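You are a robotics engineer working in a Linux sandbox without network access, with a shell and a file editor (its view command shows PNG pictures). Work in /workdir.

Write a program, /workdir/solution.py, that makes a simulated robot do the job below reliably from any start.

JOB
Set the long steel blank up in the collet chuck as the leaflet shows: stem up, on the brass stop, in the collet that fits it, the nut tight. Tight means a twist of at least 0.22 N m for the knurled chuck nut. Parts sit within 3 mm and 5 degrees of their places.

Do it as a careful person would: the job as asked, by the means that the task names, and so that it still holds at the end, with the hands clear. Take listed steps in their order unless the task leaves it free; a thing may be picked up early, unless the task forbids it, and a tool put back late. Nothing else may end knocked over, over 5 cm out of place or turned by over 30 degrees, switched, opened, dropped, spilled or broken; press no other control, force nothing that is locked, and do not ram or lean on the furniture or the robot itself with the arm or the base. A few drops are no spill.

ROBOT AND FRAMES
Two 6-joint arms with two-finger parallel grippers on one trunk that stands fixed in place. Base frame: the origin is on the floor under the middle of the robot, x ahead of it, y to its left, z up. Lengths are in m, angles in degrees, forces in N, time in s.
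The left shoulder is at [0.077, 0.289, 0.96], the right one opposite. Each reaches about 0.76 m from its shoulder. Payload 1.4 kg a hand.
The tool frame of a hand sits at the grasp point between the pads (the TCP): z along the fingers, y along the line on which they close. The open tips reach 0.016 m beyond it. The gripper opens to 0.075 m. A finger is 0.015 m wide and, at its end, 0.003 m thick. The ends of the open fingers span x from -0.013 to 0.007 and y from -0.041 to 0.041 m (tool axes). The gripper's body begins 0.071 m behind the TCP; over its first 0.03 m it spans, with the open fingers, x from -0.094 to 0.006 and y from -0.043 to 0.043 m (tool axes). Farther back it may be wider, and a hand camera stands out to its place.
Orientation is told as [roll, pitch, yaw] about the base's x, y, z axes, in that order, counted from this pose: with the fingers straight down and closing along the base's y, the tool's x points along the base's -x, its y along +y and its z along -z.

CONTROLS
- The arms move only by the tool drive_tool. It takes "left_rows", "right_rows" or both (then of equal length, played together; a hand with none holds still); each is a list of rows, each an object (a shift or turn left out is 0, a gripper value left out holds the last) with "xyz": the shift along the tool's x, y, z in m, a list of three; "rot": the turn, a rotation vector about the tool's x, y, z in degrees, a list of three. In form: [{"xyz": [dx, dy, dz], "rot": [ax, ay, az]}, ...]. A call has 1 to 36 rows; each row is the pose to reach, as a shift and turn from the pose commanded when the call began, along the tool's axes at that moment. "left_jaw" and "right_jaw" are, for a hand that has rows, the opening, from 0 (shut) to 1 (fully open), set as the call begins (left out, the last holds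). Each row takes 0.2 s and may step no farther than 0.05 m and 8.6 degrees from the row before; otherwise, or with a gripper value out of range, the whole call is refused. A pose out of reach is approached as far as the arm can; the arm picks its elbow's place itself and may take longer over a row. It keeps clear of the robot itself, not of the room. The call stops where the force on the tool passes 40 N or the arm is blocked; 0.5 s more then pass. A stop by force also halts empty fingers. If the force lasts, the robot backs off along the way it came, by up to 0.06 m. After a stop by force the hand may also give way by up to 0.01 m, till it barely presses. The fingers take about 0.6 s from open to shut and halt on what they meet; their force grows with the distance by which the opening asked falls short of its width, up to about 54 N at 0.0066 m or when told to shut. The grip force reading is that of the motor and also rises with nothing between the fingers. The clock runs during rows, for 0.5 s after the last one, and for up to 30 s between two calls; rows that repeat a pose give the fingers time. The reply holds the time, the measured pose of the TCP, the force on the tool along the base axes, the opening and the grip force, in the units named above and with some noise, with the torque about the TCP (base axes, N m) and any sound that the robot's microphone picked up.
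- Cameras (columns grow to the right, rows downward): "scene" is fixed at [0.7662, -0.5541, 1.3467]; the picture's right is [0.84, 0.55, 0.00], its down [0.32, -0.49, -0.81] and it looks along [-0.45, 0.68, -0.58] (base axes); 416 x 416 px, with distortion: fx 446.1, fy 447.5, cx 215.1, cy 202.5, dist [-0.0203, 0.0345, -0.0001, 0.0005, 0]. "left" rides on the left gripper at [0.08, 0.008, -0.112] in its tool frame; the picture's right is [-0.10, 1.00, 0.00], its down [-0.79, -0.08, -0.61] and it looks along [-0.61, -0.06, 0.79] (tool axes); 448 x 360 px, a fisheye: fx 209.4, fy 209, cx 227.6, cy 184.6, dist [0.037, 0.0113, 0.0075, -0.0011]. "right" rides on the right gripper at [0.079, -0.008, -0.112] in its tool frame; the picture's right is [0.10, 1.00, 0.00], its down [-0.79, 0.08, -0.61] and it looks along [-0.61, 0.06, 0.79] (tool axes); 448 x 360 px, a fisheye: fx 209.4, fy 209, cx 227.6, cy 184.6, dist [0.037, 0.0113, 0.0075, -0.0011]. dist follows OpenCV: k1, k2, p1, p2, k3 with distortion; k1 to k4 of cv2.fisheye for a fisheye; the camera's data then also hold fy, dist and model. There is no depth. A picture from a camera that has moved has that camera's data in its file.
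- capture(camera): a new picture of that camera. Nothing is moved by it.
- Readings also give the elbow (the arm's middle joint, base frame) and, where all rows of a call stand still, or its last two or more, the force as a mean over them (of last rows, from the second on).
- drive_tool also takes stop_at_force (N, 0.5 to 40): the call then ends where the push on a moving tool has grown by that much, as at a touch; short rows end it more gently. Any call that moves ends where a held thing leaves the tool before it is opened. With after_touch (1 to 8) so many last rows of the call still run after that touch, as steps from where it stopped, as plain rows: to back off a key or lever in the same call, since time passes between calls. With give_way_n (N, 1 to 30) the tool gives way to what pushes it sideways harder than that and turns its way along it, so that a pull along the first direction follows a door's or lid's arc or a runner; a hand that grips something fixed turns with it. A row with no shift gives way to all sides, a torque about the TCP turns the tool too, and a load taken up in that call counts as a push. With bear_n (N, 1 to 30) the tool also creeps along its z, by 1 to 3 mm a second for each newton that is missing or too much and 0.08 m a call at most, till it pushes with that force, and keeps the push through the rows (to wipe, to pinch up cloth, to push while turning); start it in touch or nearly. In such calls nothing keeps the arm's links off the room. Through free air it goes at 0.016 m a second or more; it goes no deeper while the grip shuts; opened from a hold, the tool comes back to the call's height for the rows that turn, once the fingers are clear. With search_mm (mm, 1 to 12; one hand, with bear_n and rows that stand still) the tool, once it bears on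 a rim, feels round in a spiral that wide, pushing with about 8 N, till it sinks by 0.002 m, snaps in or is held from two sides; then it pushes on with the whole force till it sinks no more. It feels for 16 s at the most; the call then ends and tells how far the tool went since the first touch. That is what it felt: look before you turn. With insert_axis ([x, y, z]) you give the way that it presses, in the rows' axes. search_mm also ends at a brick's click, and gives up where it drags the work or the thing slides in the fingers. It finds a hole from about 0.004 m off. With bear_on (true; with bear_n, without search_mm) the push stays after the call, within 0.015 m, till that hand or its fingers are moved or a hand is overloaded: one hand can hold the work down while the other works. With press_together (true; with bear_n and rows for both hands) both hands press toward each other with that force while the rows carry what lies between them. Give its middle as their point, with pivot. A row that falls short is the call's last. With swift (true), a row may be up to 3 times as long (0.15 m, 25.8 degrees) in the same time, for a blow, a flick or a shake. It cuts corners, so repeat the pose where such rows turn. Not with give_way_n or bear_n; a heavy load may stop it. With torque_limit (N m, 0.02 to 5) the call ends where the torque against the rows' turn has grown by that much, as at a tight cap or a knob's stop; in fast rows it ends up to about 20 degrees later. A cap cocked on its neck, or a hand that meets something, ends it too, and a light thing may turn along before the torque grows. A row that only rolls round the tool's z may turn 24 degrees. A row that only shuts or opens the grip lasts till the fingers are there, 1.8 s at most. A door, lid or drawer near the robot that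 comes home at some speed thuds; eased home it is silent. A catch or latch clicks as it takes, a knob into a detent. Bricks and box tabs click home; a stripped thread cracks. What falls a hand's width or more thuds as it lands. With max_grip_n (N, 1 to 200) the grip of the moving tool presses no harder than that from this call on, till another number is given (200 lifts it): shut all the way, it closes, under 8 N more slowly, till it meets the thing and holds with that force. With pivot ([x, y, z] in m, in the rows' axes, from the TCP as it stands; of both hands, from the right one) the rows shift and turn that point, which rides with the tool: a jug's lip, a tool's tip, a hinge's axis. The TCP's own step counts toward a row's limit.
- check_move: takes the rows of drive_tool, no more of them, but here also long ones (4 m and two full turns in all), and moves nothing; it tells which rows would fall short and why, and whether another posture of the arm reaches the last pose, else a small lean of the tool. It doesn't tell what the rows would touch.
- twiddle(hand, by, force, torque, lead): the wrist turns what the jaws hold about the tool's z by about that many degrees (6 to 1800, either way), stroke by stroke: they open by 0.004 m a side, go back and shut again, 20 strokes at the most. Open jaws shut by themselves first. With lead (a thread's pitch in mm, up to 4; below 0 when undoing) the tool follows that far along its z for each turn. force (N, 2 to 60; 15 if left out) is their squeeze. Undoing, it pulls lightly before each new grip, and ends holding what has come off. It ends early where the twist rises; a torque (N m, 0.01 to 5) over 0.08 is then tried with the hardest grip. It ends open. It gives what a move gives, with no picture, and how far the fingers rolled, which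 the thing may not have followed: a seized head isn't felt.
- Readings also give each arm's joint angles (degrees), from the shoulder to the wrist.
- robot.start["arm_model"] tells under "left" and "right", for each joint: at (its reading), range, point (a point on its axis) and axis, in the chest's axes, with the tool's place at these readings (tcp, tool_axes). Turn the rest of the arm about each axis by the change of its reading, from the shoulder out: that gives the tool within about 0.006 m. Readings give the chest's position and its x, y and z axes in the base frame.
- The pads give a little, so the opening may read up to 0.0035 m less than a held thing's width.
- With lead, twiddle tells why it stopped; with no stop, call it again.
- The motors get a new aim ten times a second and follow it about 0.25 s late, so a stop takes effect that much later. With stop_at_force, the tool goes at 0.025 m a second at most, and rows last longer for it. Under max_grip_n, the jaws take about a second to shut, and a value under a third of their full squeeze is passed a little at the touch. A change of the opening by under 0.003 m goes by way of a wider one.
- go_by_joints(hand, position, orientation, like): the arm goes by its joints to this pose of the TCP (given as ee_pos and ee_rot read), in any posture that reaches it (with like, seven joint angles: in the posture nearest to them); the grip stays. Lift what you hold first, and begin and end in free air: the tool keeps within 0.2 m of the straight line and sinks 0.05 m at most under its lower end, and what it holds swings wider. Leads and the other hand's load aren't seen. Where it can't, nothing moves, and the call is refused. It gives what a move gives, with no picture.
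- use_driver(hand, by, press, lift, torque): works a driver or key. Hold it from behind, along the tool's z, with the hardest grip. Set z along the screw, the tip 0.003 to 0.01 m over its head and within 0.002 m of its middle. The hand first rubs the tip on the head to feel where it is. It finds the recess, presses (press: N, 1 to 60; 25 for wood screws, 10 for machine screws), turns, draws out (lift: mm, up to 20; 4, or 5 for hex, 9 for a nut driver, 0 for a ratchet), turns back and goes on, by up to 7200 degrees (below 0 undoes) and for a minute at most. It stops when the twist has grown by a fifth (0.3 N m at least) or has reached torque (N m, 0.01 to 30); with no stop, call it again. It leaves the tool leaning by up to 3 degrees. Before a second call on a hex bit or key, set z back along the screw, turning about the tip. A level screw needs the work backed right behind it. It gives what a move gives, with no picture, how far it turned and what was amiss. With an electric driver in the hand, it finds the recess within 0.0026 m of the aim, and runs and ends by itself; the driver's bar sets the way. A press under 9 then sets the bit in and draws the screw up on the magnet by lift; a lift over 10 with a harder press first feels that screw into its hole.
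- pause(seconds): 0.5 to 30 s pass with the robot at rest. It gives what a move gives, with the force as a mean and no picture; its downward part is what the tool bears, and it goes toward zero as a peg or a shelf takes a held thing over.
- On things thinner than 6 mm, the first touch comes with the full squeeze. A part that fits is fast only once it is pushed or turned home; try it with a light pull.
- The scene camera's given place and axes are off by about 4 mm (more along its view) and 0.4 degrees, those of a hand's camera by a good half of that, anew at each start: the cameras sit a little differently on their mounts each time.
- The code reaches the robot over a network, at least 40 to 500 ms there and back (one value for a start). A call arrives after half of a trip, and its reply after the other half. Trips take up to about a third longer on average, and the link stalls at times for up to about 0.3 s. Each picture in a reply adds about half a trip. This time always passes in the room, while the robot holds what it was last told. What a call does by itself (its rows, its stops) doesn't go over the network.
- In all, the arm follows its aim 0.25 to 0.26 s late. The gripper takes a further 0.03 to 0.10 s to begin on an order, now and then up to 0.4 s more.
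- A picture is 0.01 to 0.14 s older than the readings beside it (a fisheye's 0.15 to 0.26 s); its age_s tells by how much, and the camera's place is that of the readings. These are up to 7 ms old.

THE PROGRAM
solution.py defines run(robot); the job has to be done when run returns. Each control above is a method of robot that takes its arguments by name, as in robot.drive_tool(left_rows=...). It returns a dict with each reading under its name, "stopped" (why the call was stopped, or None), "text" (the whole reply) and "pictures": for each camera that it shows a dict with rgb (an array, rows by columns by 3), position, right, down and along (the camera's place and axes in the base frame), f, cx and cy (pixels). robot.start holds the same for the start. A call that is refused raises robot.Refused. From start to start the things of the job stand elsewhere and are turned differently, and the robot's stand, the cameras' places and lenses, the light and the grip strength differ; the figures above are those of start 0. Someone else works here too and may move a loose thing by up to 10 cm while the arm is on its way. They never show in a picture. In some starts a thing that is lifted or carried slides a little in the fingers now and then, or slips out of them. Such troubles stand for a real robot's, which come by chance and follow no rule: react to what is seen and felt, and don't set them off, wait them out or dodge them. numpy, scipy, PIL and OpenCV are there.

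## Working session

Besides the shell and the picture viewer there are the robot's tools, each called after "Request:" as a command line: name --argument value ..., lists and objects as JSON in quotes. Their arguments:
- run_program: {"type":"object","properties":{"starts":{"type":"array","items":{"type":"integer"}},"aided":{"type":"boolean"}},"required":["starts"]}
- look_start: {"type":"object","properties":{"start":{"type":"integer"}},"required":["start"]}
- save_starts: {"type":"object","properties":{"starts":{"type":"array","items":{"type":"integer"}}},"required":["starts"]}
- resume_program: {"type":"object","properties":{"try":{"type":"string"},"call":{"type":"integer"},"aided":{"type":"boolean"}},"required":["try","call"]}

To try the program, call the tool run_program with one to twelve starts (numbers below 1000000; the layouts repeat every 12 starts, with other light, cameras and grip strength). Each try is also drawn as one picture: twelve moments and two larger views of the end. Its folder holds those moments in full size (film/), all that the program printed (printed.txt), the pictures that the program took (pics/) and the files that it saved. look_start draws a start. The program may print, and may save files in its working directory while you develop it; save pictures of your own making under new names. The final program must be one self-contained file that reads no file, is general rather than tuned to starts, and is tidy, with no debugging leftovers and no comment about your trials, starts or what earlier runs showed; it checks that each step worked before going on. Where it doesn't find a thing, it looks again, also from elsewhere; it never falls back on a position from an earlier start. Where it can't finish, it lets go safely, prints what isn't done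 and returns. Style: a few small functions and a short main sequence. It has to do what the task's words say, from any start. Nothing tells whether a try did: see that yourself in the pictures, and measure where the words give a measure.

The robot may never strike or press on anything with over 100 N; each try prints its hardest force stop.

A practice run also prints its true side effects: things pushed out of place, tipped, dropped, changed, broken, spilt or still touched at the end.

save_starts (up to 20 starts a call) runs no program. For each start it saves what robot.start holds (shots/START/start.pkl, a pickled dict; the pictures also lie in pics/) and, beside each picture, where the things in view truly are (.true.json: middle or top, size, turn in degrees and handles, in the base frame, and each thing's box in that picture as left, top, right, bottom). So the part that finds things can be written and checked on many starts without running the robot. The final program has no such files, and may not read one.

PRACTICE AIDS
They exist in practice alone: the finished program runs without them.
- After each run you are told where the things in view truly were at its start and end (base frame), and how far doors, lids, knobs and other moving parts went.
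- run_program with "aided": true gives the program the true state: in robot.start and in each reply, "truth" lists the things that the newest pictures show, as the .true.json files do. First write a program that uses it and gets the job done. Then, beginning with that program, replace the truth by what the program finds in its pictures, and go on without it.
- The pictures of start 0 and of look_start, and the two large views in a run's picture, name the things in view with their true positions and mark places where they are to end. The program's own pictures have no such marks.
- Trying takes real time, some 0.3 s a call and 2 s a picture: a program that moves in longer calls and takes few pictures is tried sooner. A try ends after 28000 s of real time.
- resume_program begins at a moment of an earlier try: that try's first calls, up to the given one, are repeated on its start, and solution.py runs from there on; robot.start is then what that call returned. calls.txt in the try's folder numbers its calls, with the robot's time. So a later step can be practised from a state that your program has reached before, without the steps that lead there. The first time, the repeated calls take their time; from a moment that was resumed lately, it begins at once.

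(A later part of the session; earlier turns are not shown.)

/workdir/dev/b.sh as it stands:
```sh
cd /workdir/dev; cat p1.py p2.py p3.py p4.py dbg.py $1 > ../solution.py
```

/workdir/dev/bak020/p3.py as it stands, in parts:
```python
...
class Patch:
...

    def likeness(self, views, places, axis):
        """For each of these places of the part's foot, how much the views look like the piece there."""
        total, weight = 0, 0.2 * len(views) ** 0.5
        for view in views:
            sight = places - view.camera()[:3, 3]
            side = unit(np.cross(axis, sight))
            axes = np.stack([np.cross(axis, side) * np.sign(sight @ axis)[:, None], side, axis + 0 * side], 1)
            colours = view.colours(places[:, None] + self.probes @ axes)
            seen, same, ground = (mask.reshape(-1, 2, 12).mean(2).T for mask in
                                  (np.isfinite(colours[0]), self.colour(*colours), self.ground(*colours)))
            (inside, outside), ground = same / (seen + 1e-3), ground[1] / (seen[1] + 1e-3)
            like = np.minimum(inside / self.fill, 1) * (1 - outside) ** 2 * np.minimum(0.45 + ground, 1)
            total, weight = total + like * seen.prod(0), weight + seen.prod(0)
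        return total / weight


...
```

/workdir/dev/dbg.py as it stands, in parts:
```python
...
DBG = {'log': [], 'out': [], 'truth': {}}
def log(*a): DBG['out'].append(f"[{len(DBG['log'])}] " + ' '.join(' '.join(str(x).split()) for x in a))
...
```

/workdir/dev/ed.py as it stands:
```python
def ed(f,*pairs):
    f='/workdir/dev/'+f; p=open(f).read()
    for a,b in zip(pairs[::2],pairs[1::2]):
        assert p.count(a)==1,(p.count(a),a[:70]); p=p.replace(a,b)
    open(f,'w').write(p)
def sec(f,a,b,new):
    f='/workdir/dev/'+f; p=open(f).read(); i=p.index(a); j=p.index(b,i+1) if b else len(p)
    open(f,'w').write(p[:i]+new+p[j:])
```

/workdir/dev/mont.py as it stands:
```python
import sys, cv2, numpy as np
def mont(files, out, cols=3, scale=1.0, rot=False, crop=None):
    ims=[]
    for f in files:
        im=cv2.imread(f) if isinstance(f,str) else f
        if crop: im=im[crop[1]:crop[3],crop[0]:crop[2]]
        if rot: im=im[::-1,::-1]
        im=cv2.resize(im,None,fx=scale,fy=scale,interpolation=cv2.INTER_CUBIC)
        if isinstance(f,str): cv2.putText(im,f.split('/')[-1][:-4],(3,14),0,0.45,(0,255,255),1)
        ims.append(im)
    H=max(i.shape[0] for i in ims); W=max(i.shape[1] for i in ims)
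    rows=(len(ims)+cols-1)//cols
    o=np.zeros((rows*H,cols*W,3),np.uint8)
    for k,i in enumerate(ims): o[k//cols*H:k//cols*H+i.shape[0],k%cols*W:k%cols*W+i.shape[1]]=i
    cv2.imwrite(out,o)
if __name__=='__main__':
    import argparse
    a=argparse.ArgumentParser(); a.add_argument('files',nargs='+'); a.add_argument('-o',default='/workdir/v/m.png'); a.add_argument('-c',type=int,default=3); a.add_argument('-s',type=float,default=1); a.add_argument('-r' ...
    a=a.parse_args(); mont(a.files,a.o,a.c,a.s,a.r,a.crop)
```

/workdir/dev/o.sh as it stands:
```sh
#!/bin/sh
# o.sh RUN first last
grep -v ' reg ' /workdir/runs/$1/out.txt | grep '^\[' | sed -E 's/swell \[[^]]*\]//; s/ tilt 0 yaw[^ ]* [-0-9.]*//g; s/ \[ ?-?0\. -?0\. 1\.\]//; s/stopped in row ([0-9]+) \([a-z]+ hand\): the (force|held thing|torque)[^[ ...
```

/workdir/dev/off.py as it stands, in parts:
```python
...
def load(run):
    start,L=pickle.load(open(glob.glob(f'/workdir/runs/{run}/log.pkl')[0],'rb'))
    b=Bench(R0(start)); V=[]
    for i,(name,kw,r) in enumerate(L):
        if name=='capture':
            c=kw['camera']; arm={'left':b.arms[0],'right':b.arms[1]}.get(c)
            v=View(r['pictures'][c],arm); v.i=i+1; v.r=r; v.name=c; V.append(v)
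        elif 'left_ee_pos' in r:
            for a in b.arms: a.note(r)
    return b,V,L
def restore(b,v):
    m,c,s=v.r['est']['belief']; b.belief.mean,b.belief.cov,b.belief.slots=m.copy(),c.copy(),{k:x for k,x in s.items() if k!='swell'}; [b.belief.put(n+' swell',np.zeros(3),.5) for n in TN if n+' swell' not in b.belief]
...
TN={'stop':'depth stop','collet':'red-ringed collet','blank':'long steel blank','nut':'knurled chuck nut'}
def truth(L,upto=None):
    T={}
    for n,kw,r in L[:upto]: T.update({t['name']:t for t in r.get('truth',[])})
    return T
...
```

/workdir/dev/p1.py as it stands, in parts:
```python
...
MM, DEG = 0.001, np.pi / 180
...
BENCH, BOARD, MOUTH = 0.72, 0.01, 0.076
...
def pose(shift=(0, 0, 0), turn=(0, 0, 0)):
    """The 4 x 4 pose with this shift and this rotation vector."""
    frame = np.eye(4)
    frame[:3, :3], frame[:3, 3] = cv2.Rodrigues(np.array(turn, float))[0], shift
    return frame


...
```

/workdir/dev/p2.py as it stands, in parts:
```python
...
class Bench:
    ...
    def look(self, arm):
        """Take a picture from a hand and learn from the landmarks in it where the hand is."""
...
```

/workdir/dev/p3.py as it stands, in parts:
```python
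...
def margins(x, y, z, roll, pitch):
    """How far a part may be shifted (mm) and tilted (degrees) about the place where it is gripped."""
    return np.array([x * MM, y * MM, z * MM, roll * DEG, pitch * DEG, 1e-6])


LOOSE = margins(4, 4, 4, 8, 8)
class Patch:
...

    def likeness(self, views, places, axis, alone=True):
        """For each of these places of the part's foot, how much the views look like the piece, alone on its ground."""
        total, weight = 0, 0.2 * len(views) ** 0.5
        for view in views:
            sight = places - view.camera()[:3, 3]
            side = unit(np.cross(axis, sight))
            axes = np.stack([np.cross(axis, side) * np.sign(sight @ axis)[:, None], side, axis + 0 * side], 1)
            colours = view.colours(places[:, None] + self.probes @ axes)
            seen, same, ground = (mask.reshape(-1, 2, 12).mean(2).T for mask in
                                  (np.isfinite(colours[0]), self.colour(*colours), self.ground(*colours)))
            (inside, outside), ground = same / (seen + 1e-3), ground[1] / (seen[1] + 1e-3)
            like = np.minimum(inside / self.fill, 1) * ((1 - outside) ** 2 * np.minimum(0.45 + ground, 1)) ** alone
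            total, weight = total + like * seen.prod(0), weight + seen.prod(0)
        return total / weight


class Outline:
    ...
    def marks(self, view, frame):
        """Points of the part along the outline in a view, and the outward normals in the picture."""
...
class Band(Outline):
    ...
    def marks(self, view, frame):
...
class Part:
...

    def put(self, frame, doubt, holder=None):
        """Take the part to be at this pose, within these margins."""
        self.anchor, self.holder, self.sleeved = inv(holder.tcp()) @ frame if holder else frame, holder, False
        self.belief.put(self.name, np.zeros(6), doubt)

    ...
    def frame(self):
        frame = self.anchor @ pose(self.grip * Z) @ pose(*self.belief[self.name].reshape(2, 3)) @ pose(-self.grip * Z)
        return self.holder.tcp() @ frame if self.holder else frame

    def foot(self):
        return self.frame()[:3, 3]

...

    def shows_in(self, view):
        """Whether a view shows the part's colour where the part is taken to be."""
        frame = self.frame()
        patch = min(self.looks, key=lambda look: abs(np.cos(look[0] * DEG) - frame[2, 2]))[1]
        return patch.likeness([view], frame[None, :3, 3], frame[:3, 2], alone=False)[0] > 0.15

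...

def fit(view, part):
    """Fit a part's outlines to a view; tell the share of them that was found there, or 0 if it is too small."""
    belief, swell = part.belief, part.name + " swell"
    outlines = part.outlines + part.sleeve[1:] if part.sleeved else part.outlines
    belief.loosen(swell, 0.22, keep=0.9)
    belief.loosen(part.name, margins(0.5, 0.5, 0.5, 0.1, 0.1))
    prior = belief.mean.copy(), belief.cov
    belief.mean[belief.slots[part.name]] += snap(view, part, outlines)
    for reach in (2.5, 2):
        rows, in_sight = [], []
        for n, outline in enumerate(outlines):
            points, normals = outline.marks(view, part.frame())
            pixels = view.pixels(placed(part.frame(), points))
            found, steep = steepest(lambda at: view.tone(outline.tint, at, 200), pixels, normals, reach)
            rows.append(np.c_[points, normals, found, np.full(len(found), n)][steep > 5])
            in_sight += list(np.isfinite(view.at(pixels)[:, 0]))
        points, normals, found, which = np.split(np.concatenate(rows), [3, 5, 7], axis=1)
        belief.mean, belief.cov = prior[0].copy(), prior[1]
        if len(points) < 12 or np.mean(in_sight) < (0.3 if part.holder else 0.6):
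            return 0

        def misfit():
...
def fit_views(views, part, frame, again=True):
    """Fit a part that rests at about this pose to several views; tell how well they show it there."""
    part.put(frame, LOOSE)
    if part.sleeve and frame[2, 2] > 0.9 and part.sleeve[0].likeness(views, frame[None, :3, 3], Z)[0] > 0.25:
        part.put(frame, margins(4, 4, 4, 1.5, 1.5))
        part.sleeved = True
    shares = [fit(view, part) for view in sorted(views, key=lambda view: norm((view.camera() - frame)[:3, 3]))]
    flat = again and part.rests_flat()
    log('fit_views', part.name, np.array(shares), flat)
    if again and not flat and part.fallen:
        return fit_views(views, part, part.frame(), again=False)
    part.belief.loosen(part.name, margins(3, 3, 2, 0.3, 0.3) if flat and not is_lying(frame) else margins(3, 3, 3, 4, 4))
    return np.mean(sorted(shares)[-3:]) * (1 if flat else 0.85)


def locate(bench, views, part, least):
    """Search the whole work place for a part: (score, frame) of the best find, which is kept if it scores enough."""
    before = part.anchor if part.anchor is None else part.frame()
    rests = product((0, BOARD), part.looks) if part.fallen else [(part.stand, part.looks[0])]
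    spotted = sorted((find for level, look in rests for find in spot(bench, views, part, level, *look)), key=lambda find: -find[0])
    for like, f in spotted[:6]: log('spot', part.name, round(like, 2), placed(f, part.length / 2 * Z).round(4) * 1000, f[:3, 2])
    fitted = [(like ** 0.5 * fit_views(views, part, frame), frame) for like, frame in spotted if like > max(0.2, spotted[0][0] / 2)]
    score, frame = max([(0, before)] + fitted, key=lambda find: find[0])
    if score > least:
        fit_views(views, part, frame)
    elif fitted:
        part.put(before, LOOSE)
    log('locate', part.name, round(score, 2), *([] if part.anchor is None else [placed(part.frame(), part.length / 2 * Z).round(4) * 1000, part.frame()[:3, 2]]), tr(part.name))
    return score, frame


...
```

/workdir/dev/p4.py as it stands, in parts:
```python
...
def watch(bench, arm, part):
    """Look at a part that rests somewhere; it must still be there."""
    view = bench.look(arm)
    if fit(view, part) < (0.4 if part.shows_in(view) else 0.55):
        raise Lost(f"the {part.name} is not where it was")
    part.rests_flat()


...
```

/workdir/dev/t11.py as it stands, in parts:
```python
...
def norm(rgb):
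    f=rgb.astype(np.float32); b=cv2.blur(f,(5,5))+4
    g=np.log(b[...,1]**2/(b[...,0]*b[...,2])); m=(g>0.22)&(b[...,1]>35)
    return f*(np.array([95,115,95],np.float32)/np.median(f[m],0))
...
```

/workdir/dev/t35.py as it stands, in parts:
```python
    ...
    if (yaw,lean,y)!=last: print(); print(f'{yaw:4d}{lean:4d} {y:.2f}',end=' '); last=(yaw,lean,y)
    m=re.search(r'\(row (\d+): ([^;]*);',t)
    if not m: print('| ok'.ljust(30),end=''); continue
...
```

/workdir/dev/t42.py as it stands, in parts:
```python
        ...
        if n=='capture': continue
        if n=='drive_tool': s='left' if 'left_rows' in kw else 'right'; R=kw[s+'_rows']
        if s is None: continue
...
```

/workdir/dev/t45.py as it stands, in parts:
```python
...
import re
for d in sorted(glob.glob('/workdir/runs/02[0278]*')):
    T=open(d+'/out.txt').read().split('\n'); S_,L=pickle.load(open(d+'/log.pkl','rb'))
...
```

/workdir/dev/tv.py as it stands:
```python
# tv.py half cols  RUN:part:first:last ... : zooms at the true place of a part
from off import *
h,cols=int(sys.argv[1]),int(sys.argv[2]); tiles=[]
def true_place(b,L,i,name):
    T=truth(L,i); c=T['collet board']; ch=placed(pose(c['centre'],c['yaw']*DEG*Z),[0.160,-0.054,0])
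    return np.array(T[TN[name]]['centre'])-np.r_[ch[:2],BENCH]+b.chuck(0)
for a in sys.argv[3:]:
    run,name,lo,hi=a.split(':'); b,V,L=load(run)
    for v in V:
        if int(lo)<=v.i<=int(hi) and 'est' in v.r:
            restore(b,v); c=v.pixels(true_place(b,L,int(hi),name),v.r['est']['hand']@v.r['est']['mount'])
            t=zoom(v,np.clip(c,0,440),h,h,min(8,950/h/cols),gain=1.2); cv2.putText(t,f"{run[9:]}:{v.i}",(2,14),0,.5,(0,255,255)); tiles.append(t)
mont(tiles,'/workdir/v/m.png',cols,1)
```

```bash
cd /workdir/dev; grep -n 'plan' ../runs/028_start33/out.txt | cut -c1-140 | head; sh o.sh 028_start33 | awk '/plan blank/{p=1} p' | head -70
```

```text
91:[32] plan stop left 5 [0.66 0.33] [-32.4 71.59 42.64 66.09 -5.78 -60.64] roll 0 spare 18 
162:[50] plan stop left 5 [0.34 0.01] [-22.45 66.62 53.06 57.26 -2.82 -0.9 ] roll -1 spare 18 
205:[86] plan collet left 0 [0.16 0. ] [-26.74 47.51 89.56 44.17 -0.08 3.58] roll 1 spare 18 
240:[118] plan blank left 30 [2.01 0. ] [-24.94 65.38 50.96 34.89 -4.08 2.79] roll -1 spare 18 
395:[183] plan blank left -55 [6.62 2.44] [ -22.15 52.53 85.57 55.67 -35.58 -103.34] roll 0 spare 18 
489:[206] plan blank left 60 [5.72 1.71] [-15.65 58.87 81.35 52.06 -25.9 73.79] roll 0 spare 18 
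590:[233] plan blank left -55 [6.79 2.62] [ -21.49 54.43 82.57 60.04 -36.68 -107.65] roll 0 spare 18 
700:[256] plan blank left 55 [5.88 2.21] [-15.43 59.93 80.84 52.01 -26.82 73.55] roll 0 spare 18 
808:[283] plan blank left -55 [6.52 2.35] [ -21.9 53.47 84.24 57.52 -35.94 -105.27] roll 0 spare 18 
905:[310] plan blank left -55 [6.43 2.25] [ -22.32 52.73 85.13 56.43 -35.16 -104.18] roll 0 spare 18 
[118] plan blank left 30 [2.01 0. ] [-24.94 65.38 50.96 34.89 -4.08 2.79] roll -1 spare 18 
[122] fit blank 0.5 mid [590.2 36.2 772. ] d [-0.8 -1.5 -0.7 -4.3 -6.4]  blank:[587. 38. 772.]
[122] conform blank 14.9 [-0.8 -1.5 -0.7 -4.3 -6.4]
[125] fit blank 0.56 mid [592.8 34.1 769.8] d [ 2.4 -4. -2.8 -0.7 -1.2]  blank:[587. 38. 772.]
[125] conform blank 1.1 [ 2.4 -4. -2.8 -0.7 -1.2]
[125] miss [ 0.61 -1.94 0.84]
[128] fit blank 0.52 mid [592. 34.3 770.5] d [ 1.7 -3.8 -2. -0.3 -0.8]  blank:[587. 38. 772.]
[128] conform blank 0.5 [ 1.7 -3.8 -2. -0.3 -0.8]
[131] fit blank 0.63 mid [591.7 34.8 771.2] d [ 1.4 -3.3 -1.4 -0.1 -0.6]  blank:[587. 38. 772.]
[131] conform blank 0.3 [ 1.4 -3.3 -1.4 -0.1 -0.6]
[131] miss [-2.05 1.36 -0.04]
[134] fit blank 0.7 mid [591.3 35.1 771.6] d [ 1. -3.1 -1. 0.1 -0.6]  blank:[587. 38. 772.]
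[134] conform blank 0.2 [ 1. -3.1 -1. 0.1 -0.6]
[134] miss [1.16 0.01 3.43]
[137] fit blank 0.69 mid [591. 35.4 771.5] d [ 0.7 -2.8 -1.1 0.1 -0.5]  blank:[587. 38. 772.]
[137] conform blank 0.2 [ 0.7 -2.8 -1.1 0.1 -0.5]
[137] miss [-0.84 1.1 0.56]
[138] width 10.9
[143] fit blank 0.55 mid [401.5 8.3 871.8] d [-0.1 -0.1 -0.3 0.2 -1.2]  blank:[397. 10. 873.] tilt 1 yaw -53.0
[143] fit blank 0.55 mid [401.4 8.3 871.8] d [-0.1 -0.1 -0.3 0.2 -0.2]  blank:[397. 10. 873.] tilt 1 yaw -53.0
[143] held blank err [ 2.2 -2. -1.2] tilt 1.0 1 foot [ 4.9 -0.8 109.3]
[146] fit blank 0.66 mid [395.8 10.4 853.7] d [-1.9 -0.1 -0.3 0.3 3.5]  blank:[393. 10. 855.] tilt 2 yaw -53.0
[146] fit blank 0.59 mid [397.3 9. 853.7] d [-0.2 -0.2 -0.3 0.1 0.1]  blank:[393. 10. 855.] tilt 2 yaw -53.0
[146] held blank err [ 2. -1.4 -1.3] tilt 0.4 2 foot [-0.1 0.1 91.2]
[146] miss [ 0.14 -0.11 0.81]
[147] ! drive_tool STOP(7 force) 
[147] insert True [ 6.5 -6.23 83.34] [-1.4 1.3 -0.8]
[150] fit blank 0.87 mid [392.9 13.4 866.7] d [-2.3 0. 1. -0.1 3.5]  blank:[389. 14. 868.] tilt 14 yaw -53.0
[150] fit blank 0.85 mid [394.7 11.7 866.2] d [-0.2 -0.1 0.5 -0.2 0.3]  blank:[389. 14. 868.] tilt 14 yaw -53.0
[150] held blank err [ 3.5 -2.7 -1.8] tilt 0.8 14 foot [ -3. 2.9 103.7]
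[153] fit blank 0.85 mid [396.1 10. 857.3] d [-1.6 0. 0.5 -0.2 3. ]  blank:[391. 12. 859.] tilt 13 yaw -53.0
[153] fit blank 0.84 mid [397.5 8.8 857. ] d [-0.2 -0.1 0.3 -0.3 0.3]  blank:[391. 12. 859.] tilt 13 yaw -53.0
[153] held blank err [ 4.3 -3.6 -2. ] tilt 0.3 13 foot [ 0.2 -0.1 94.5]
[153] miss [-0.14 0.12 -2.54]
[154] insert False [ 5.24 -3.85 54.48] [-3.8 2.2 -0.1]
[156] truth stop:[396. 9. 755.] collet:[395. 9. 788.] blank:[396. 77. 736.] tilt 90 yaw -38.0 nut:[685. -32. 733.]
[159] fit blank 0.31 mid [397.1 8.9 806.6] d [ 0. 0. -5.9 -2.2 0.4]  blank:[396. 77. 736.] tilt 90 yaw -38.0
[159] seated? blank inf
[170] spot blank 0.66 [542.8 -3.1 772.5]
[170] spot blank 0.4 [451.1 266.2 772.5]
[170] fit blank 0.28 mid [544.7 0.7 772.3] d [ 2.2 4. -0.2 -1.4 2.5]  blank:[396. 77. 736.] tilt 90 yaw -38.0
[170] fit blank 0.23 mid [541.9 -1.7 771.1] d [-0.9 1.4 -1.4 -0.1 0.4]  blank:[396. 77. 736.] tilt 90 yaw -38.0
[170] fit blank 0.25 mid [543.6 -4.5 773.5] d [ 0.9 -1.3 1. -0.5 0.5]  blank:[396. 77. 736.] tilt 90 yaw -38.0
[170] conform blank 0.0 [0. 0. 0. 0. 0.]
[170] fit_views blank [0. 0. 0. 0.] True
[170] fit blank 0.19 mid [452.9 264.9 772.6] d [ 1.7 -1.2 0. -0.6 -0.4]  blank:[396. 77. 736.] tilt 90 yaw -38.0
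[170] conform blank 0.0 [0. 0. 0. 0. 0.]
[170] fit_views blank [0. 0. 0. 0.] True
[170] locate blank 0 [401.7 5.7 817. ] [-0.02 0.01 1. ] blank:[396. 77. 736.] tilt 90 yaw -38.0
[183] spot blank 0.82 [488.3 92.2 772.5]
[183] spot blank 0.76 [540.3 90.2 762.5]
[183] spot blank 0.74 [402.8 78.6 736. ] [0.5 0.87 0. ]
[183] spot blank 0.73 [470.3 286.2 772.5]
[183] spot blank 0.73 [680. 64.5 762.5]
[183] spot blank 0.63 [474.3 -66.4 726. ] [-0.71 0.71 0. ]
[183] conform blank 0.0 [0. 0. 0. 0. 0.]
[183] fit_views blank [0 0 0 0] True
[183] fit blank 0.28 mid [544.2 90.5 767.7] d [ 4.2 1. 5.1 -6.1 2.7]  blank:[396. 77. 736.] tilt 90 yaw -38.0
[183] conform blank 0.0 [0. 0. 0. 0. 0.]
[183] fit_views blank [0. 0. 0. 0.] True
[183] fit blank 0.95 mid [400.2 78.1 734.9] d [ 1.6 1. -1.9 8.4 4.7]  blank:[396. 77. 736.] tilt 90 yaw -38.0
[183] fit blank 0.84 mid [400.3 77.6 734.5] d [ 1.8 0.6 -2.2 8.8 2.8]  blank:[396. 77. 736.] tilt 90 yaw -38.0
[183] fit blank 0.69 mid [398.6 77.2 735.4] d [ 0.9 1.9 -3.4 9. 2.9]  blank:[396. 77. 736.] tilt 90 yaw -38.0
[183] fit blank 0.64 mid [397.6 77.3 735.3] d [ 1. 2.8 -3.8 8.9 2.4]  blank:[396. 77. 736.] tilt 90 yaw -38.0
[183] conform blank 1.8 [ 1. 2.8 -3.8 8.9 2.4]
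[183] fit_views blank [0.95 0.84 0.69 0.64] True
[183] fit blank 0.24 mid [477.1 286.6 773.7] d [ 5.5 -1.2 0.9 14.3 -12.1]  blank:[396. 77. 736.] tilt 90 yaw -38.0
[183] fit blank 0.22 mid [465.6 284.3 773.3] d [ -5.8 0.1 0.4 -17.8 -10.7]  blank:[396. 77. 736.] tilt 90 yaw -38.0
[183] fit blank 0.33 mid [472.6 279.2 772.5] d [ 3. -5.7 -0.2 -11.1 5.5]  blank:[396. 77. 736.] tilt 90 yaw -38.0
[183] conform blank 0.0 [0. 0. 0. 0. 0.]
```

```bash
cd /workdir/dev; cat > t46.py <<'E'
# all stopped inserts: rows done, travel made
from off import *
import re
for d in sorted(glob.glob('/workdir/runs/02[0278]*')):
    T=open(d+'/out.txt').read().split('\n'); L=None; part=''
    for l in T:
        if '] plan' in l: part=l.split()[2]
        if '] held' in l: held=l
        if '] insert True' in l:
            if L is None: S_,L=pickle.load(open(d+'/log.pkl','rb'))
            i=int(l[1:l.index(']')]); n,kw,r=L[i-1]; s='left' if 'left_rows' in kw else 'right'; R=kw[s+'_rows']
            k=int(re.search(r'row (\d+)',r['stopped']).group(1)); p0=np.array(L[i-3][2][s+'_ee_pos']); p1=np.array(r[s+'_ee_pos'])
            print(d[-11:],part,s[0],'row',k,'/',len(R),'cmd',round(norm(R[k-1]['xyz'])*1000),'went',((p1-p0)*1000).round(1),'z',l.split('[')[2].split(']')[0].split()[2],re.sub(r'.*hand\): ','',r['stopped'])[:110], held.split('err')[1].split('foot')[0])
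E
python3 t46.py
```

```text
/020_start1 blank l row 6 / 13 cmd 17 went [ 0.4  0.  -7.5] z 83.28 the force on the tool changed by as much as was asked; the commanded pose now lies on the row's line, as far a  [-2.3 1.1 0.1] tilt 0.1 0 
/020_start2 blank l row 6 / 13 cmd 18 went [-1.   1.  -9.9] z 80.83 the force on the tool changed by as much as was asked; the commanded pose now lies on the row's line, as far a  [-1.8 1.6 -1.7] tilt 0.3 1 
/020_start3 blank l row 5 / 13 cmd 15 went [ 0.   0.6 -8.7] z 82.4 the force on the tool changed by as much as was asked; the commanded pose now lies on the row's line, as far a  [-2. 0.9 -0.5] tilt 0.2 0 
/020_start8 collet l row 9 / 9 cmd 27 went [  0.9  -2.  -25.6] z 56.05 the force on the tool changed by as much as was asked; the commanded pose now lies on the row's line, as far a  [ 0.7 -0.7 -1.5] tilt 0.4 1 
/020_start9 nut r row 10 / 10 cmd 28 went [  0.8   0.1 -24.3] z 72.82 the force on the tool changed by as much as was asked; the commanded pose now lies on the row's line, as far a  [-0.6 -0.1 0.2] tilt 0.4 0 
022_start18 collet l row 10 / 10 cmd 27 went [  1.4  -1.9 -27.8] z 54.5 the force on the tool changed by as much as was asked; the commanded pose now lies on the row's line, as far a  [-0.4 0.6 0. ] tilt 0.3 2 
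027_start25 blank r row 5 / 13 cmd 15 went [ -0.6  -0.6 -10.2] z 81.59 the force on the tool changed by as much as was asked; the commanded pose now lies on the row's line, as far a  [0. 0.1 1.2] tilt 0.4 0 
027_start28 blank r row 6 / 14 cmd 18 went [ 1.4  1.1 -7.1] z 86.64 the force on the tool changed by as much as was asked; the commanded pose now lies on the row's line, as far a  [-1.5 -2.4 1.3] tilt 2.1 2 
027_start30 blank l row 6 / 13 cmd 18 went [ 0.1 -0.4 -8.3] z 83.57 the force on the tool changed by as much as was asked; the commanded pose now lies on the row's line, as far a  [-1. 1.4 -3. ] tilt 7.1 1 
027_start30 blank l row 6 / 13 cmd 18 went [ 0.5 -0.6 -8.4] z 82.85 the force on the tool changed by as much as was asked; the commanded pose now lies on the row's line, as far a  [-0.7 1.8 -3.3] tilt 0.1 7 
027_start30 blank l row 7 / 13 cmd 21 went [ -0.4   0.2 -10.1] z 81.53 the force on the tool changed by as much as was asked; the commanded pose now lies on the row's line, as far a  [-1.3 1.7 -4. ] tilt 3.7 7 
027_start30 blank l row 7 / 13 cmd 21 went [  1.4  -0.5 -10.2] z 81.8 the force on the tool changed by as much as was asked; the commanded pose now lies on the row's line, as far a  [-0.7 1.7 -3.5] tilt 0.5 10 
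028_start33 blank l row 7 / 13 cmd 21 went [ 5.3 -5.  -8.4] z 83.34 the force on the tool changed by as much as was asked; the commanded pose now lies on the row's line, as far a  [ 2. -1.4 -1.3] tilt 0.4 2 
028_start40 blank r row 6 / 13 cmd 18 went [-0.5 -0.6 -8.1] z 83.21 the force on the tool changed by as much as was asked; the commanded pose now lies on the row's line, as far a  [-0. -0.8 -0.3] tilt 0.1 0 
```

```bash
cd /workdir/dev; cat zf.py; python3 zf.py 75 3 028_start33:137:137 027_start28:0:0 028_start33:143:146 2>&1 | tail -3; for r in 027_start28 027_start35 027_start36 028_start39; do sh o.sh $r | awk '/plan blank/{p=1} p&&/width/{print "'$r'", prev2; exit} {prev2=prev; prev=$0}'; done
```

```text
# zf.py half cols RUN:first:last ... : zooms on the last fit of each view
from off import *
h,cols=int(sys.argv[1]),int(sys.argv[2]); tiles=[]
for a in sys.argv[3:]:
    run,lo,hi=a.split(':'); b,V,L=load(run)
    for v in V:
        F=v.r.get('fits',[])
        if int(lo)<=v.i<=int(hi) and F:
            t=zoom(v,np.clip(F[-1][4],0,440),h,h,min(8,700/h/cols),pts=[F[-1][2],F[-1][3]],gain=1.3); cv2.putText(t,f"{run[9:]}:{v.i} {F[-1][5]:.2f}",(2,14),0,.5,(0,255,255)); tiles.append(t)
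mont(tiles,'/workdir/v/m.png',cols,1)
027_start28 [129] conform blank 0.1 [-6.1 1.2 -0.2 0.2 0.4]
027_start35 [168] conform blank 0.0 [ 0.6 -1. -0.7 0.2 -0. ]
027_start36 [139] conform blank 0.2 [-4.4 -3. -1.7 -0.1 0.2]
028_start39 [153] conform blank 0.2 [ 1.2 1.6 -2.1 -0. 0.2]
```

View /workdir/v/m.png

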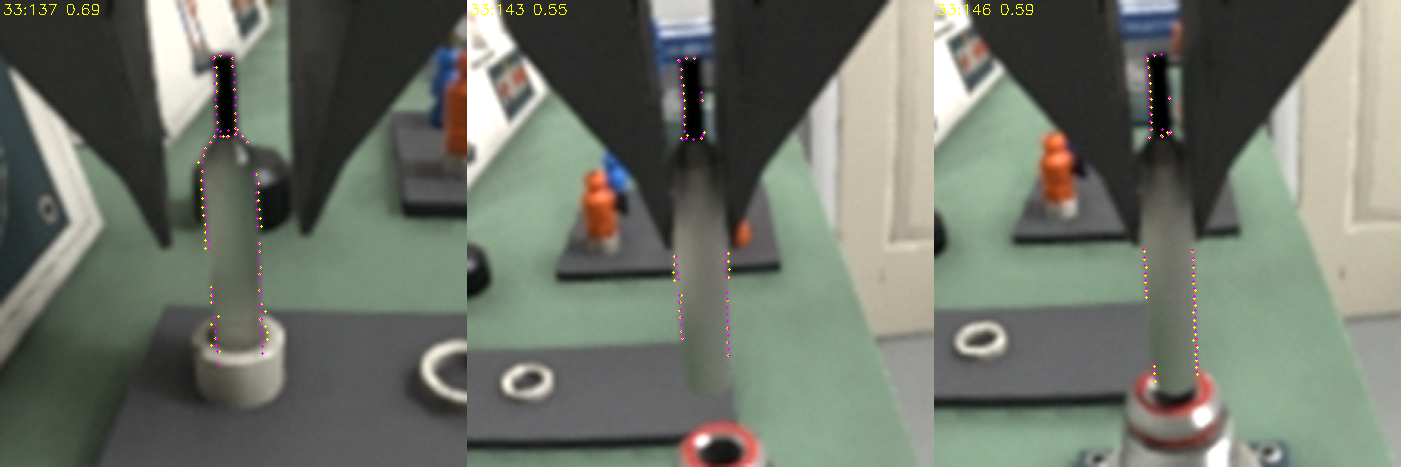

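```bash
cd /workdir/dev; for r in 027_start28 027_start35 027_start36 028_start39 028_start40; do sh o.sh $r | awk '/plan blank/{p=1} p&&/held blank/{printf "%s ", $1} /insert/&&p{print "'$r'"; exit}'; done; python3 zf.py 70 4 027_start28:129:135 027_start35:168:174 027_start36:139:145 028_start39:153:159
```

```text
[134] [137] [140] [143] 027_start28
[174] [177] [180] [183] [186] [189] 027_start35
[145] [148] 027_start36
[159] [162] [165] 028_start39
[146] [149] 028_start40
```

View /workdir/v/m.png

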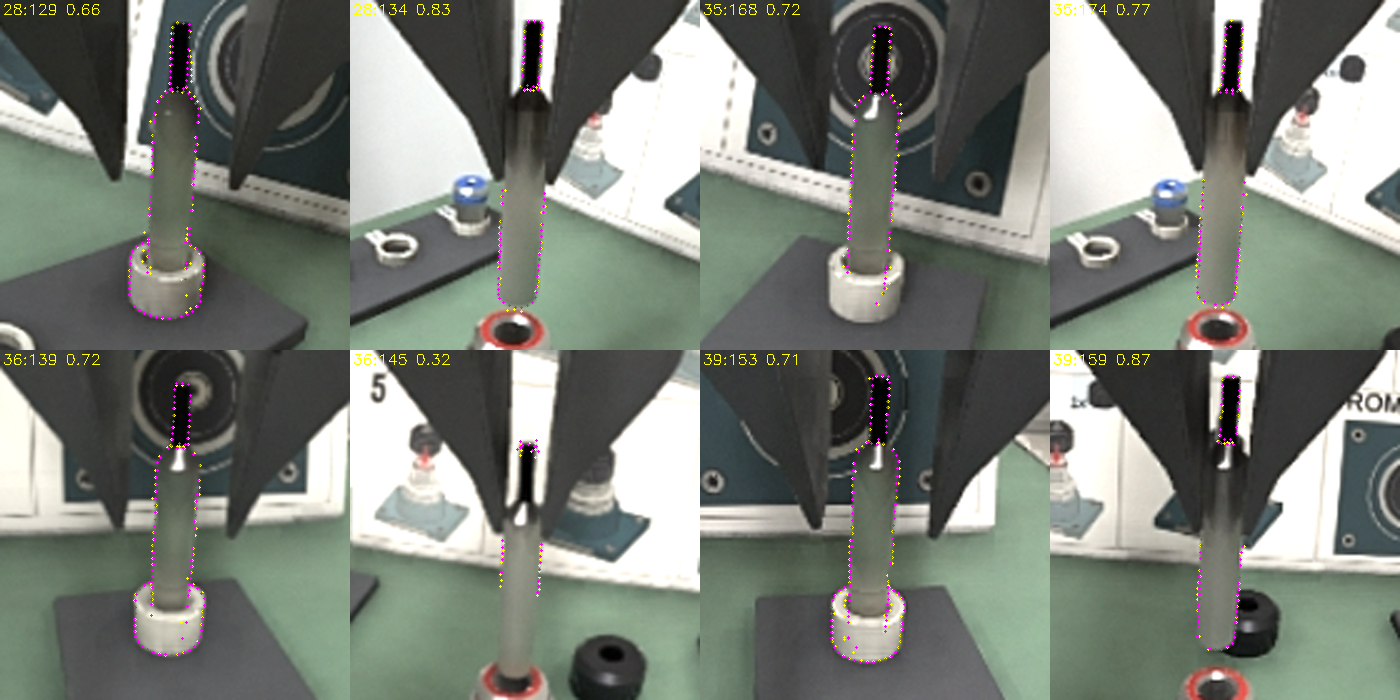

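```bash
cd /workdir/dev; sh o.sh 028_start33 183 240 | grep -v 'spot\|fit nut\|conform nut\|fit_views' | awk '/plan blank/{p=1} p{print} /LOST/{p=0}' | cut -c1-130; python3 tv.py 70 4 028_start33:blank:185:194 028_start33:blank:208:220
```

```text
[183] plan blank left -55 [6.62 2.44] [ -22.15 52.53 85.57 55.67 -35.58 -103.34] roll 0 spare 18 
[187] fit blank 0.53 mid [398.1 75.2 735.7] d [ 0.5 1.5 -5.3 7.3 1.9]  blank:[396. 77. 736.] tilt 90 yaw -38.0
[187] conform blank 0.7 [ 0.5 1.5 -5.3 7.3 1.9]
[190] fit blank 0.4 mid [398.2 75.8 735.8] d [ 0.3 1.8 -4.8 6.9 0.6]  blank:[396. 77. 736.] tilt 90 yaw -38.0
[190] conform blank 0.1 [ 0.3 1.8 -4.8 6.9 0.6]
[190] miss [ 0.25 -1.22 -1.02]
[193] fit blank 0.36 mid [398.9 75.5 735.6] d [ 0.4 1. -4.7 6.6 0.4]  blank:[396. 77. 736.] tilt 90 yaw -38.0
[193] LOST the blank is not where it was
[206] plan blank left 60 [5.72 1.71] [-15.65 58.87 81.35 52.06 -25.9 73.79] roll 0 spare 18 
[210] fit blank 0.52 mid [400.9 75.5 734.9] d [ 0.9 -3.9 -3.4 -10.4 -1.6]  blank:[396. 77. 736.] tilt 90 yaw -38.0
[210] conform blank 0.3 [ 0.9 -3.9 -3.4 -10.4 -1.6]
[213] fit blank 0.41 mid [400.9 75.3 736. ] d [ 0. -4.1 -3.5 -10.5 0. ]  blank:[396. 77. 736.] tilt 90 yaw -38.0
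[213] conform blank 0.0 [ 0. -4.1 -3.5 -10.5 0. ]
[213] miss [ 0.41 -0.09 -1.28]
[216] fit blank 0.36 mid [401.1 75.2 735.9] d [ 0.1 -4.3 -3.4 -10.6 0.1]  blank:[396. 77. 736.] tilt 90 yaw -38.0
[216] LOST the blank is not where it was
[233] plan blank left -55 [6.79 2.62] [ -21.49 54.43 82.57 60.04 -36.68 -107.65] roll 0 spare 18 
[238] fit blank 0.6 mid [397.9 76.8 736.3] d [-0.2 -0.9 -3.4 -7.1 0.9]  blank:[396. 77. 736.] tilt 90 yaw -38.0
[238] conform blank 0.2 [-0.2 -0.9 -3.4 -7.1 0.9]
```

View /workdir/v/m.png

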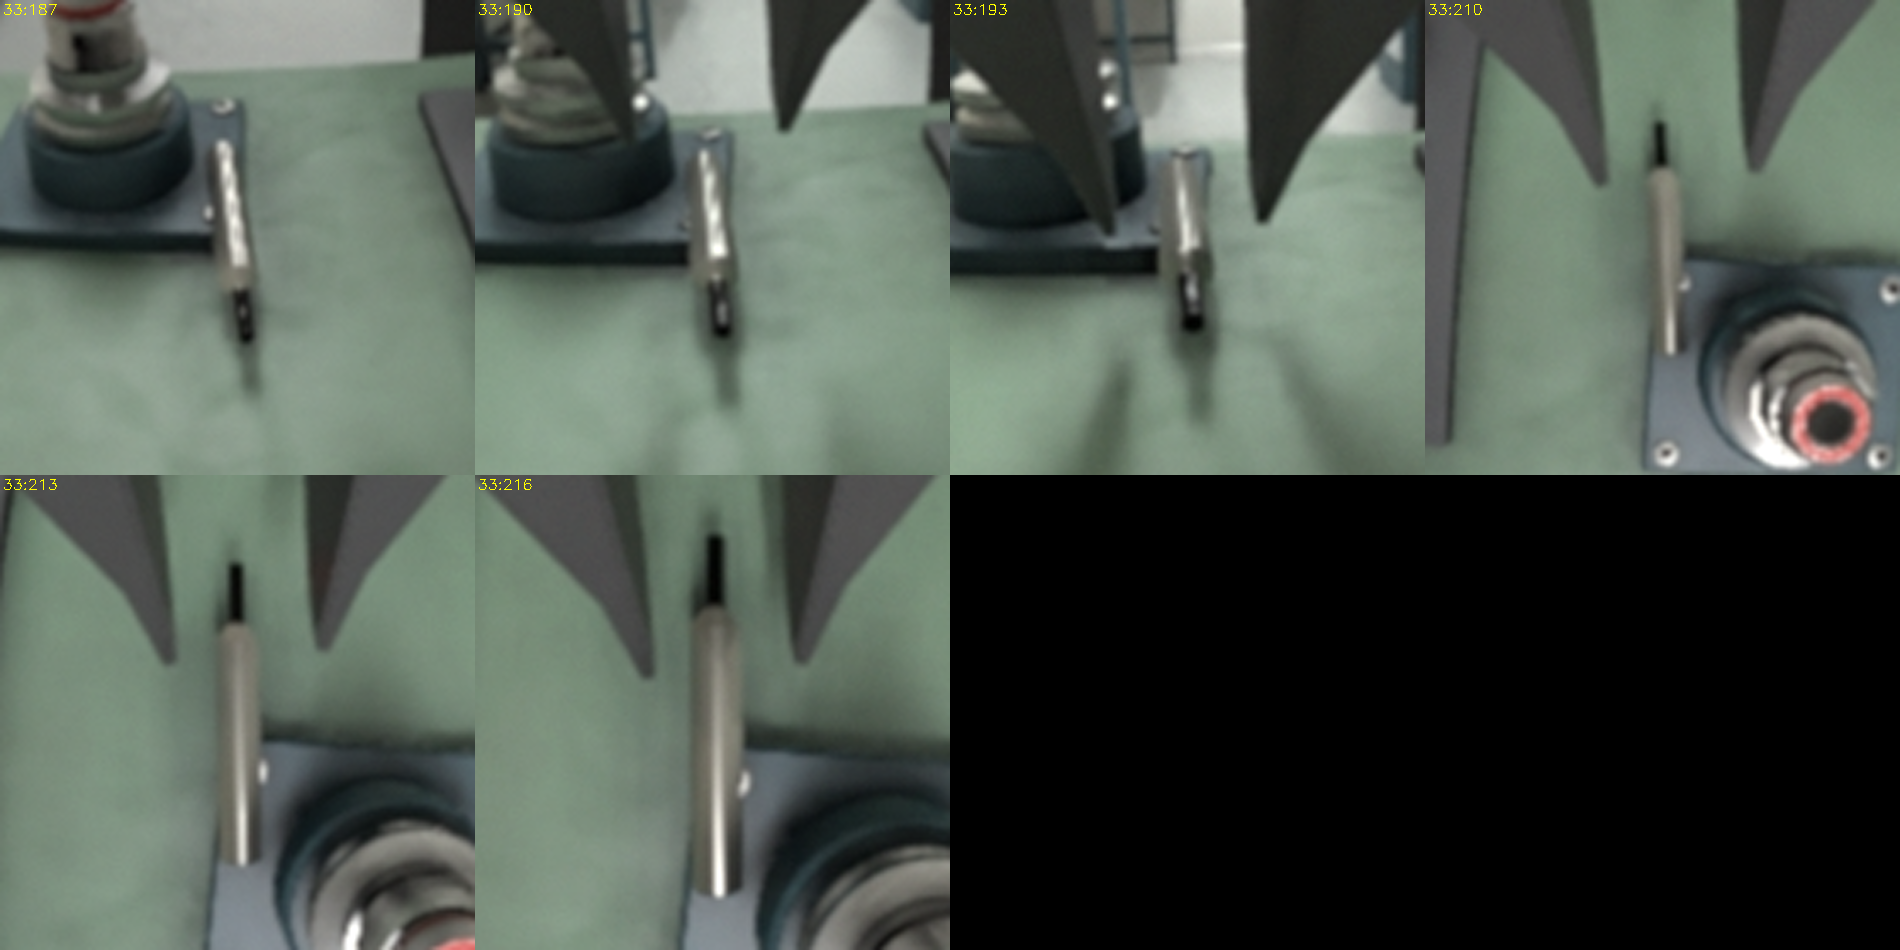

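```bash
cd /workdir/dev; cat > t47.py <<'E'
# all "not where it was": colour likeness at the expected pose, and whether it truly moved
from off import *
import re
for d in sorted(glob.glob('/workdir/runs/02[0-8]*')):
    if not os.path.exists(d+'/out.txt'): continue
    T=open(d+'/out.txt').read().split('\n'); b=None
    for l in T:
        if 'not where it was' in l:
            if b is None: b,V,L=load(os.path.basename(d))
            i=int(l[1:l.index(']')]); name=l.split()[3]; part=[p for p in b.loose if p.name==name][0]
            v=[v for v in V if v.i==i][0]; restore(b,v); v.q=v.r['est']['q']
            prev=[(w.i,f) for w in V if w.i<i for f in w.r.get('fits',[]) if f[0]==name and f[5]>=.4][-1]
            f=prev[1][1]; look=min(part.looks,key=lambda look: abs(np.cos(look[0]*DEG)-f[2,2]))
            lk=[[p.likeness([v],f[None,:3,3],f[:3,2],alone=a)[0] for p in look[1:]] for a in (False,True)]
            try: mv=norm(np.subtract(truth(L,i+14)[TN[name]]['centre'],truth(L,prev[0])[TN[name]]['centre']))*1000
            except KeyError: mv=-1
            print(os.path.basename(d),i,name,look[0],'share',[round(x[5],2) for x in v.r.get('fits',[])],np.array(lk[0]),np.array(lk[1]),'moved',round(mv))
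E
python3 t47.py | sed 's/np.float64//'
```

```text
020_start11 182 blank 0 share [(0.65)] [0.83 0.83] [0.04 0.83] moved 0
020_start11 202 blank 0 share [(0.68)] [0.83 0.76] [0.05 0.76] moved 0
020_start11 222 blank 0 share [(0.68)] [0.83 0.83] [0.04 0.83] moved 0
020_start11 242 blank 0 share [(0.64)] [0.83 0.83] [0.08 0.83] moved 0
020_start11 262 blank 0 share [(0.66)] [0.83 0.83] [0.04 0.83] moved 0
020_start11 282 blank 0 share [(0.66)] [0.83 0.83] [0.07 0.83] moved 0
020_start11 302 blank 0 share [(0.65)] [0.83 0.76] [0.04 0.76] moved 0
020_start6 68 collet 0 share [] [0.] [0.] moved 55
020_start6 118 blank 0 share [(0.3)] [0.   0.82] [0.   0.82] moved 22
020_start9 39 stop 0 share [] [0.] [0.] moved 80
022_start12 110 collet 0 share [] [0.] [0.] moved 63
022_start18 144 collet 82 share [(0.57)] [0.   0.35] [0.   0.24] moved 0
024_start15 192 collet 82 share [(0.05)] [0.   0.69] [0.   0.08] moved 0
024_start15 220 collet 82 share [(0.16)] [0.   0.83] [0.   0.31] moved 0
024_start18 36 stop 0 share [] [0.] [0.] moved 94
024_start20 102 stop 0 share [] [0.] [0.] moved 67
025_start17 239 blank 90 share [(0.6)] [0.   0.83] [0.   0.25] moved 0
025_start17 276 blank 90 share [(0.66)] [0.   0.83] [0.  0.2] moved 0
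025_start17 302 blank 90 share [(0.71)] [0.   0.83] [0.   0.47] moved 0
025_start17 334 blank 90 share [(0.47)] [0.   0.83] [0.   0.58] moved 0
025_start17 357 blank 90 share [(0.8)] [0.   0.83] [0.  0.7] moved 0
025_start17 381 blank 90 share [(0.68)] [0.   0.83] [0.   0.58] moved 0
025_start17 395 blank 90 share [(0.38)] [0.23 0.83] [0.19 0.83] moved 0
025_start17 412 blank 90 share [(0.69)] [0.   0.83] [0.   0.83] moved 0
025_start20 149 collet 0 share [(0.82)] [0.] [0.] moved 0
025_start20 205 collet 82 share [(0.78)] [0.2  0.23] [0.2  0.23] moved 0
026_start17 198 blank 0 share [(0.34)] [0.83 0.38] [0.28 0.17] moved 0
026_start18 106 collet 0 share [] [0.] [0.] moved 57
026_start20 66 stop 0 share [] [0.] [0.] moved 66
027_start33 123 stop 90 share [(0.15)] [0.46] [0.37] moved 0
027_start35 204 nut 0 share [] [0.] [0.] moved 70
028_start33 39 stop 0 share [] [0.] [0.] moved 64
028_start33 193 blank 90 share [(0.36)] [0.83 0.83] [0.7  0.45] moved 0
028_start33 216 blank 90 share [(0.36)] [0.83 0.83] [0.83 0.29] moved 0
028_start33 244 blank 90 share [(0.31)] [0.83 0.83] [0.7  0.55] moved 0
028_start33 266 blank 90 share [(0.3)] [0.83 0.83] [0.83 0.37] moved 0
028_start33 297 blank 90 share [(0.39)] [0.83 0.81] [0.7  0.32] moved 0
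028_start33 321 blank 90 share [(0.39)] [0.83 0.83] [0.7  0.37] moved 0
028_start33 341 blank 90 share [(0.34)] [0.83 0.83] [0.83 0.32] moved 0
028_start33 366 blank 90 share [(0.38)] [0.83 0.83] [0.83 0.61] moved 0
028_start37 70 collet 0 share [] [0.] [0.] moved 90
028_start37 130 collet 82 share [(0.09)] [0.2  0.46] [0.2  0.26] moved 7
028_start43 226 blank 90 share [(0.35)] [0.   0.69] [0.   0.37] moved 0
028_start43 308 blank 90 share [(0.38)] [0.   0.69] [0.   0.14] moved 0
028_start44 141 collet 82 share [(0.41)] [0.   0.69] [0.   0.39] moved 0
028_start44 161 collet 82 share [(0.48)] [0.   0.58] [0.   0.33] moved 0
028_start45 40 stop 0 share [] [0.] [0.] moved 91
```

```bash
cd /workdir/dev; cat > t48.py <<'E'
# all passing watches: share + likeness; and the seated checks with the visible outline only
from off import *
import re
rows=[]
for d in sorted(glob.glob('/workdir/runs/02[678]*')):
    if not os.path.exists(d+'/out.txt'): continue
    T=open(d+'/out.txt').read().split('\n'); b,V,L=load(os.path.basename(d)); on=False; VI={v.i:v for v in V}
    for l in T:
        if '] plan' in l: on=True
        if '] width' in l or 'LOST' in l: on=False
        if on and '] conform' in l:
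            i=int(l[1:l.index(']')]); v=VI[i]; restore(b,v); v.q=v.r['est']['q']; F=v.r['fits'][-1]; part=[p for p in b.loose if p.name==F[0]][0]; f=F[1]
            look=min(part.looks,key=lambda look: abs(np.cos(look[0]*DEG)-f[2,2]))
            rows.append((F[5]+look[1].likeness([v],f[None,:3,3],f[:3,2])[0],F[5],F[0],look[0],os.path.basename(d),i))
print(len(rows))
for r in sorted(rows)[:14]: print(np.array(r[:2]),*r[2:])
E
python3 t48.py
```

```text
786
[0.55 0.47] blank 0 026_start20 235
[0.56 0.56] collet 82 028_start44 193
[0.6 0.6] collet 82 028_start44 190
[0.61 0.51] nut 0 027_start31 197
[0.63 0.45] blank 0 028_start44 259
[0.68 0.41] blank 0 026_start20 232
[0.69 0.67] blank 0 027_start35 162
[0.69 0.48] nut 180 026_start16 286
[0.69 0.6 ] blank 0 028_start41 136
[0.71 0.67] blank 0 026_start24 231
[0.73 0.72] blank 0 027_start35 168
[0.74 0.72] blank 0 027_start36 139
[0.74 0.67] blank 0 027_start35 159
[0.77 0.59] blank 0 027_start32 153
```

```bash
cd /workdir/dev; mkdir -p bak028; cp p?.py dbg.py bak028/; python3 - <<'E'
from ed import *
ed('p3.py',
'def likeness(self, views, places, axis, alone=True):','def likeness(self, views, places, axis):',
'* ((1 - outside) ** 2 * np.minimum(0.45 + ground, 1)) ** alone','* (1 - outside) ** 2 * np.minimum(0.45 + ground, 1)',
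'''    def shows_in(self, view):
        """Whether a view shows the part's colour where the part is taken to be."""''','''    def likeness(self, view):
        """How well a view shows the part's colour where the part is taken to be."""''',
'frame[:3, 2], alone=False)[0] > 0.15','frame[:3, 2])[0]',
'''    def put(self, frame, doubt, holder=None):''','''    def put(self, frame, doubt, holder=None, sleeved=False):''',
'if holder else frame, holder, False','if holder else frame, holder, sleeved',
'''        part.put(frame, margins(4, 4, 4, 1.5, 1.5))
        part.sleeved = True
''','''        part.put(frame, margins(4, 4, 4, 1.5, 1.5), sleeved=True)
''',
'''    before = part.anchor if part.anchor is None else part.frame()
''','''    before, sleeved = part.anchor if part.anchor is None else part.frame(), part.sleeved
''',
'''    elif fitted:
        part.put(before, LOOSE)''','''    elif fitted:
        part.put(before, LOOSE, sleeved=sleeved)''',
'''def fit(view, part):
    """Fit a part's outlines to a view; tell the share of them that was found there, or 0 if it is too small."""''',
'''def fit(view, part, hidden=-1):
    """Fit a part's outlines, above a hidden length, to a view; tell the share of them found there, or 0 if it is small."""''',
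'''            points, normals = outline.marks(view, part.frame())
            pixels =''','''            points, normals = outline.marks(view, part.frame())
            points, normals = points[points[:, 2] > hidden], normals[points[:, 2] > hidden]
            pixels =''')
ed('p4.py','if fit(view, part) < (0.4 if part.shows_in(view) else 0.55):','if fit(view, part) + part.likeness(view) < 0.5:')
E
sh b.sh; cat > t49.py <<'E'
# seated checks with the visible outline only
from off import *
R={}
for d in sorted(glob.glob('/workdir/runs/02[678]*')):
    if not os.path.exists(d+'/out.txt'): continue
    T=open(d+'/out.txt').read().split('\n'); b,V,L=load(os.path.basename(d)); VI={v.i:v for v in V}; P={p.name:p for p in b.loose}
    for l in T:
        if '] seated?' in l:
            i=int(l[1:l.index(']')]); v=VI[i]; TT=truth(L,i); name=l.split()[2]
            for n in ('collet','blank','nut'):
                if n=='collet' and name!='collet' or n=='blank' and name=='nut': continue
                there=TT[TN[n]]['centre'][2]>.78
                for hid in ((-1,P[n].rim-P[n].seat) if n!='nut' else (-1,)):
                    restore(b,v); v.q=v.r['est']['q']; S.DBG['log']=[[0,0,{}]]; part=P[n]; part.belief.put(n+' swell',np.zeros(3),.5)
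                    part.put(pose(np.r_[part.belief["chuck"][:2], BENCH + part.seat]), margins(0.1, 0.1, 4, 2, 2)); fit(v,part,hid)
                    F=S.DBG['log'][0][2].get('fits',[[0]*6])[-1]
                    R.setdefault((n,hid>0,there),[]).append((F[5],(part.foot()[2]-BENCH-part.seat)*1000))
for k in sorted(R):
    a=np.array(R[k]); print(k,len(a),'share',np.percentile(a[:,0],[0,5,50,95,100]),'dz',np.percentile(a[:,1],[0,5,50,95,100]))
E
python3 t49.py
```

```text
('blank', False, False) 33 share [0.1  0.16 0.22 0.37 0.38] dz [0. 0. 0. 0. 0.]
('blank', False, True) 27 share [0.39 0.39 0.5  0.59 0.6 ] dz [-3.16 -2.92 -0.28  1.62  1.84]
('blank', np.True_, False) 33 share [0.   0.   0.1  0.3  0.34] dz [0. 0. 0. 0. 0.]
('blank', np.True_, True) 27 share [0.43 0.56 0.74 0.83 0.86] dz [-2.24 -1.67  0.25  1.52  1.63]
('collet', False, True) 29 share [0.83 0.83 0.86 0.9  0.9 ] dz [-0.83 -0.66  0.11  1.38  1.5 ]
('collet', np.True_, True) 29 share [0.9  0.91 0.95 0.96 0.98] dz [-0.79 -0.65  0.13  1.34  1.5 ]
('nut', False, False) 61 share [0.22 0.25 0.32 0.39 0.41] dz [-15.56   0.     0.     0.     0.  ]
('nut', False, True) 27 share [0.67 0.69 0.73 0.81 0.88] dz [0.01 0.09 0.94 1.89 1.98]
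```

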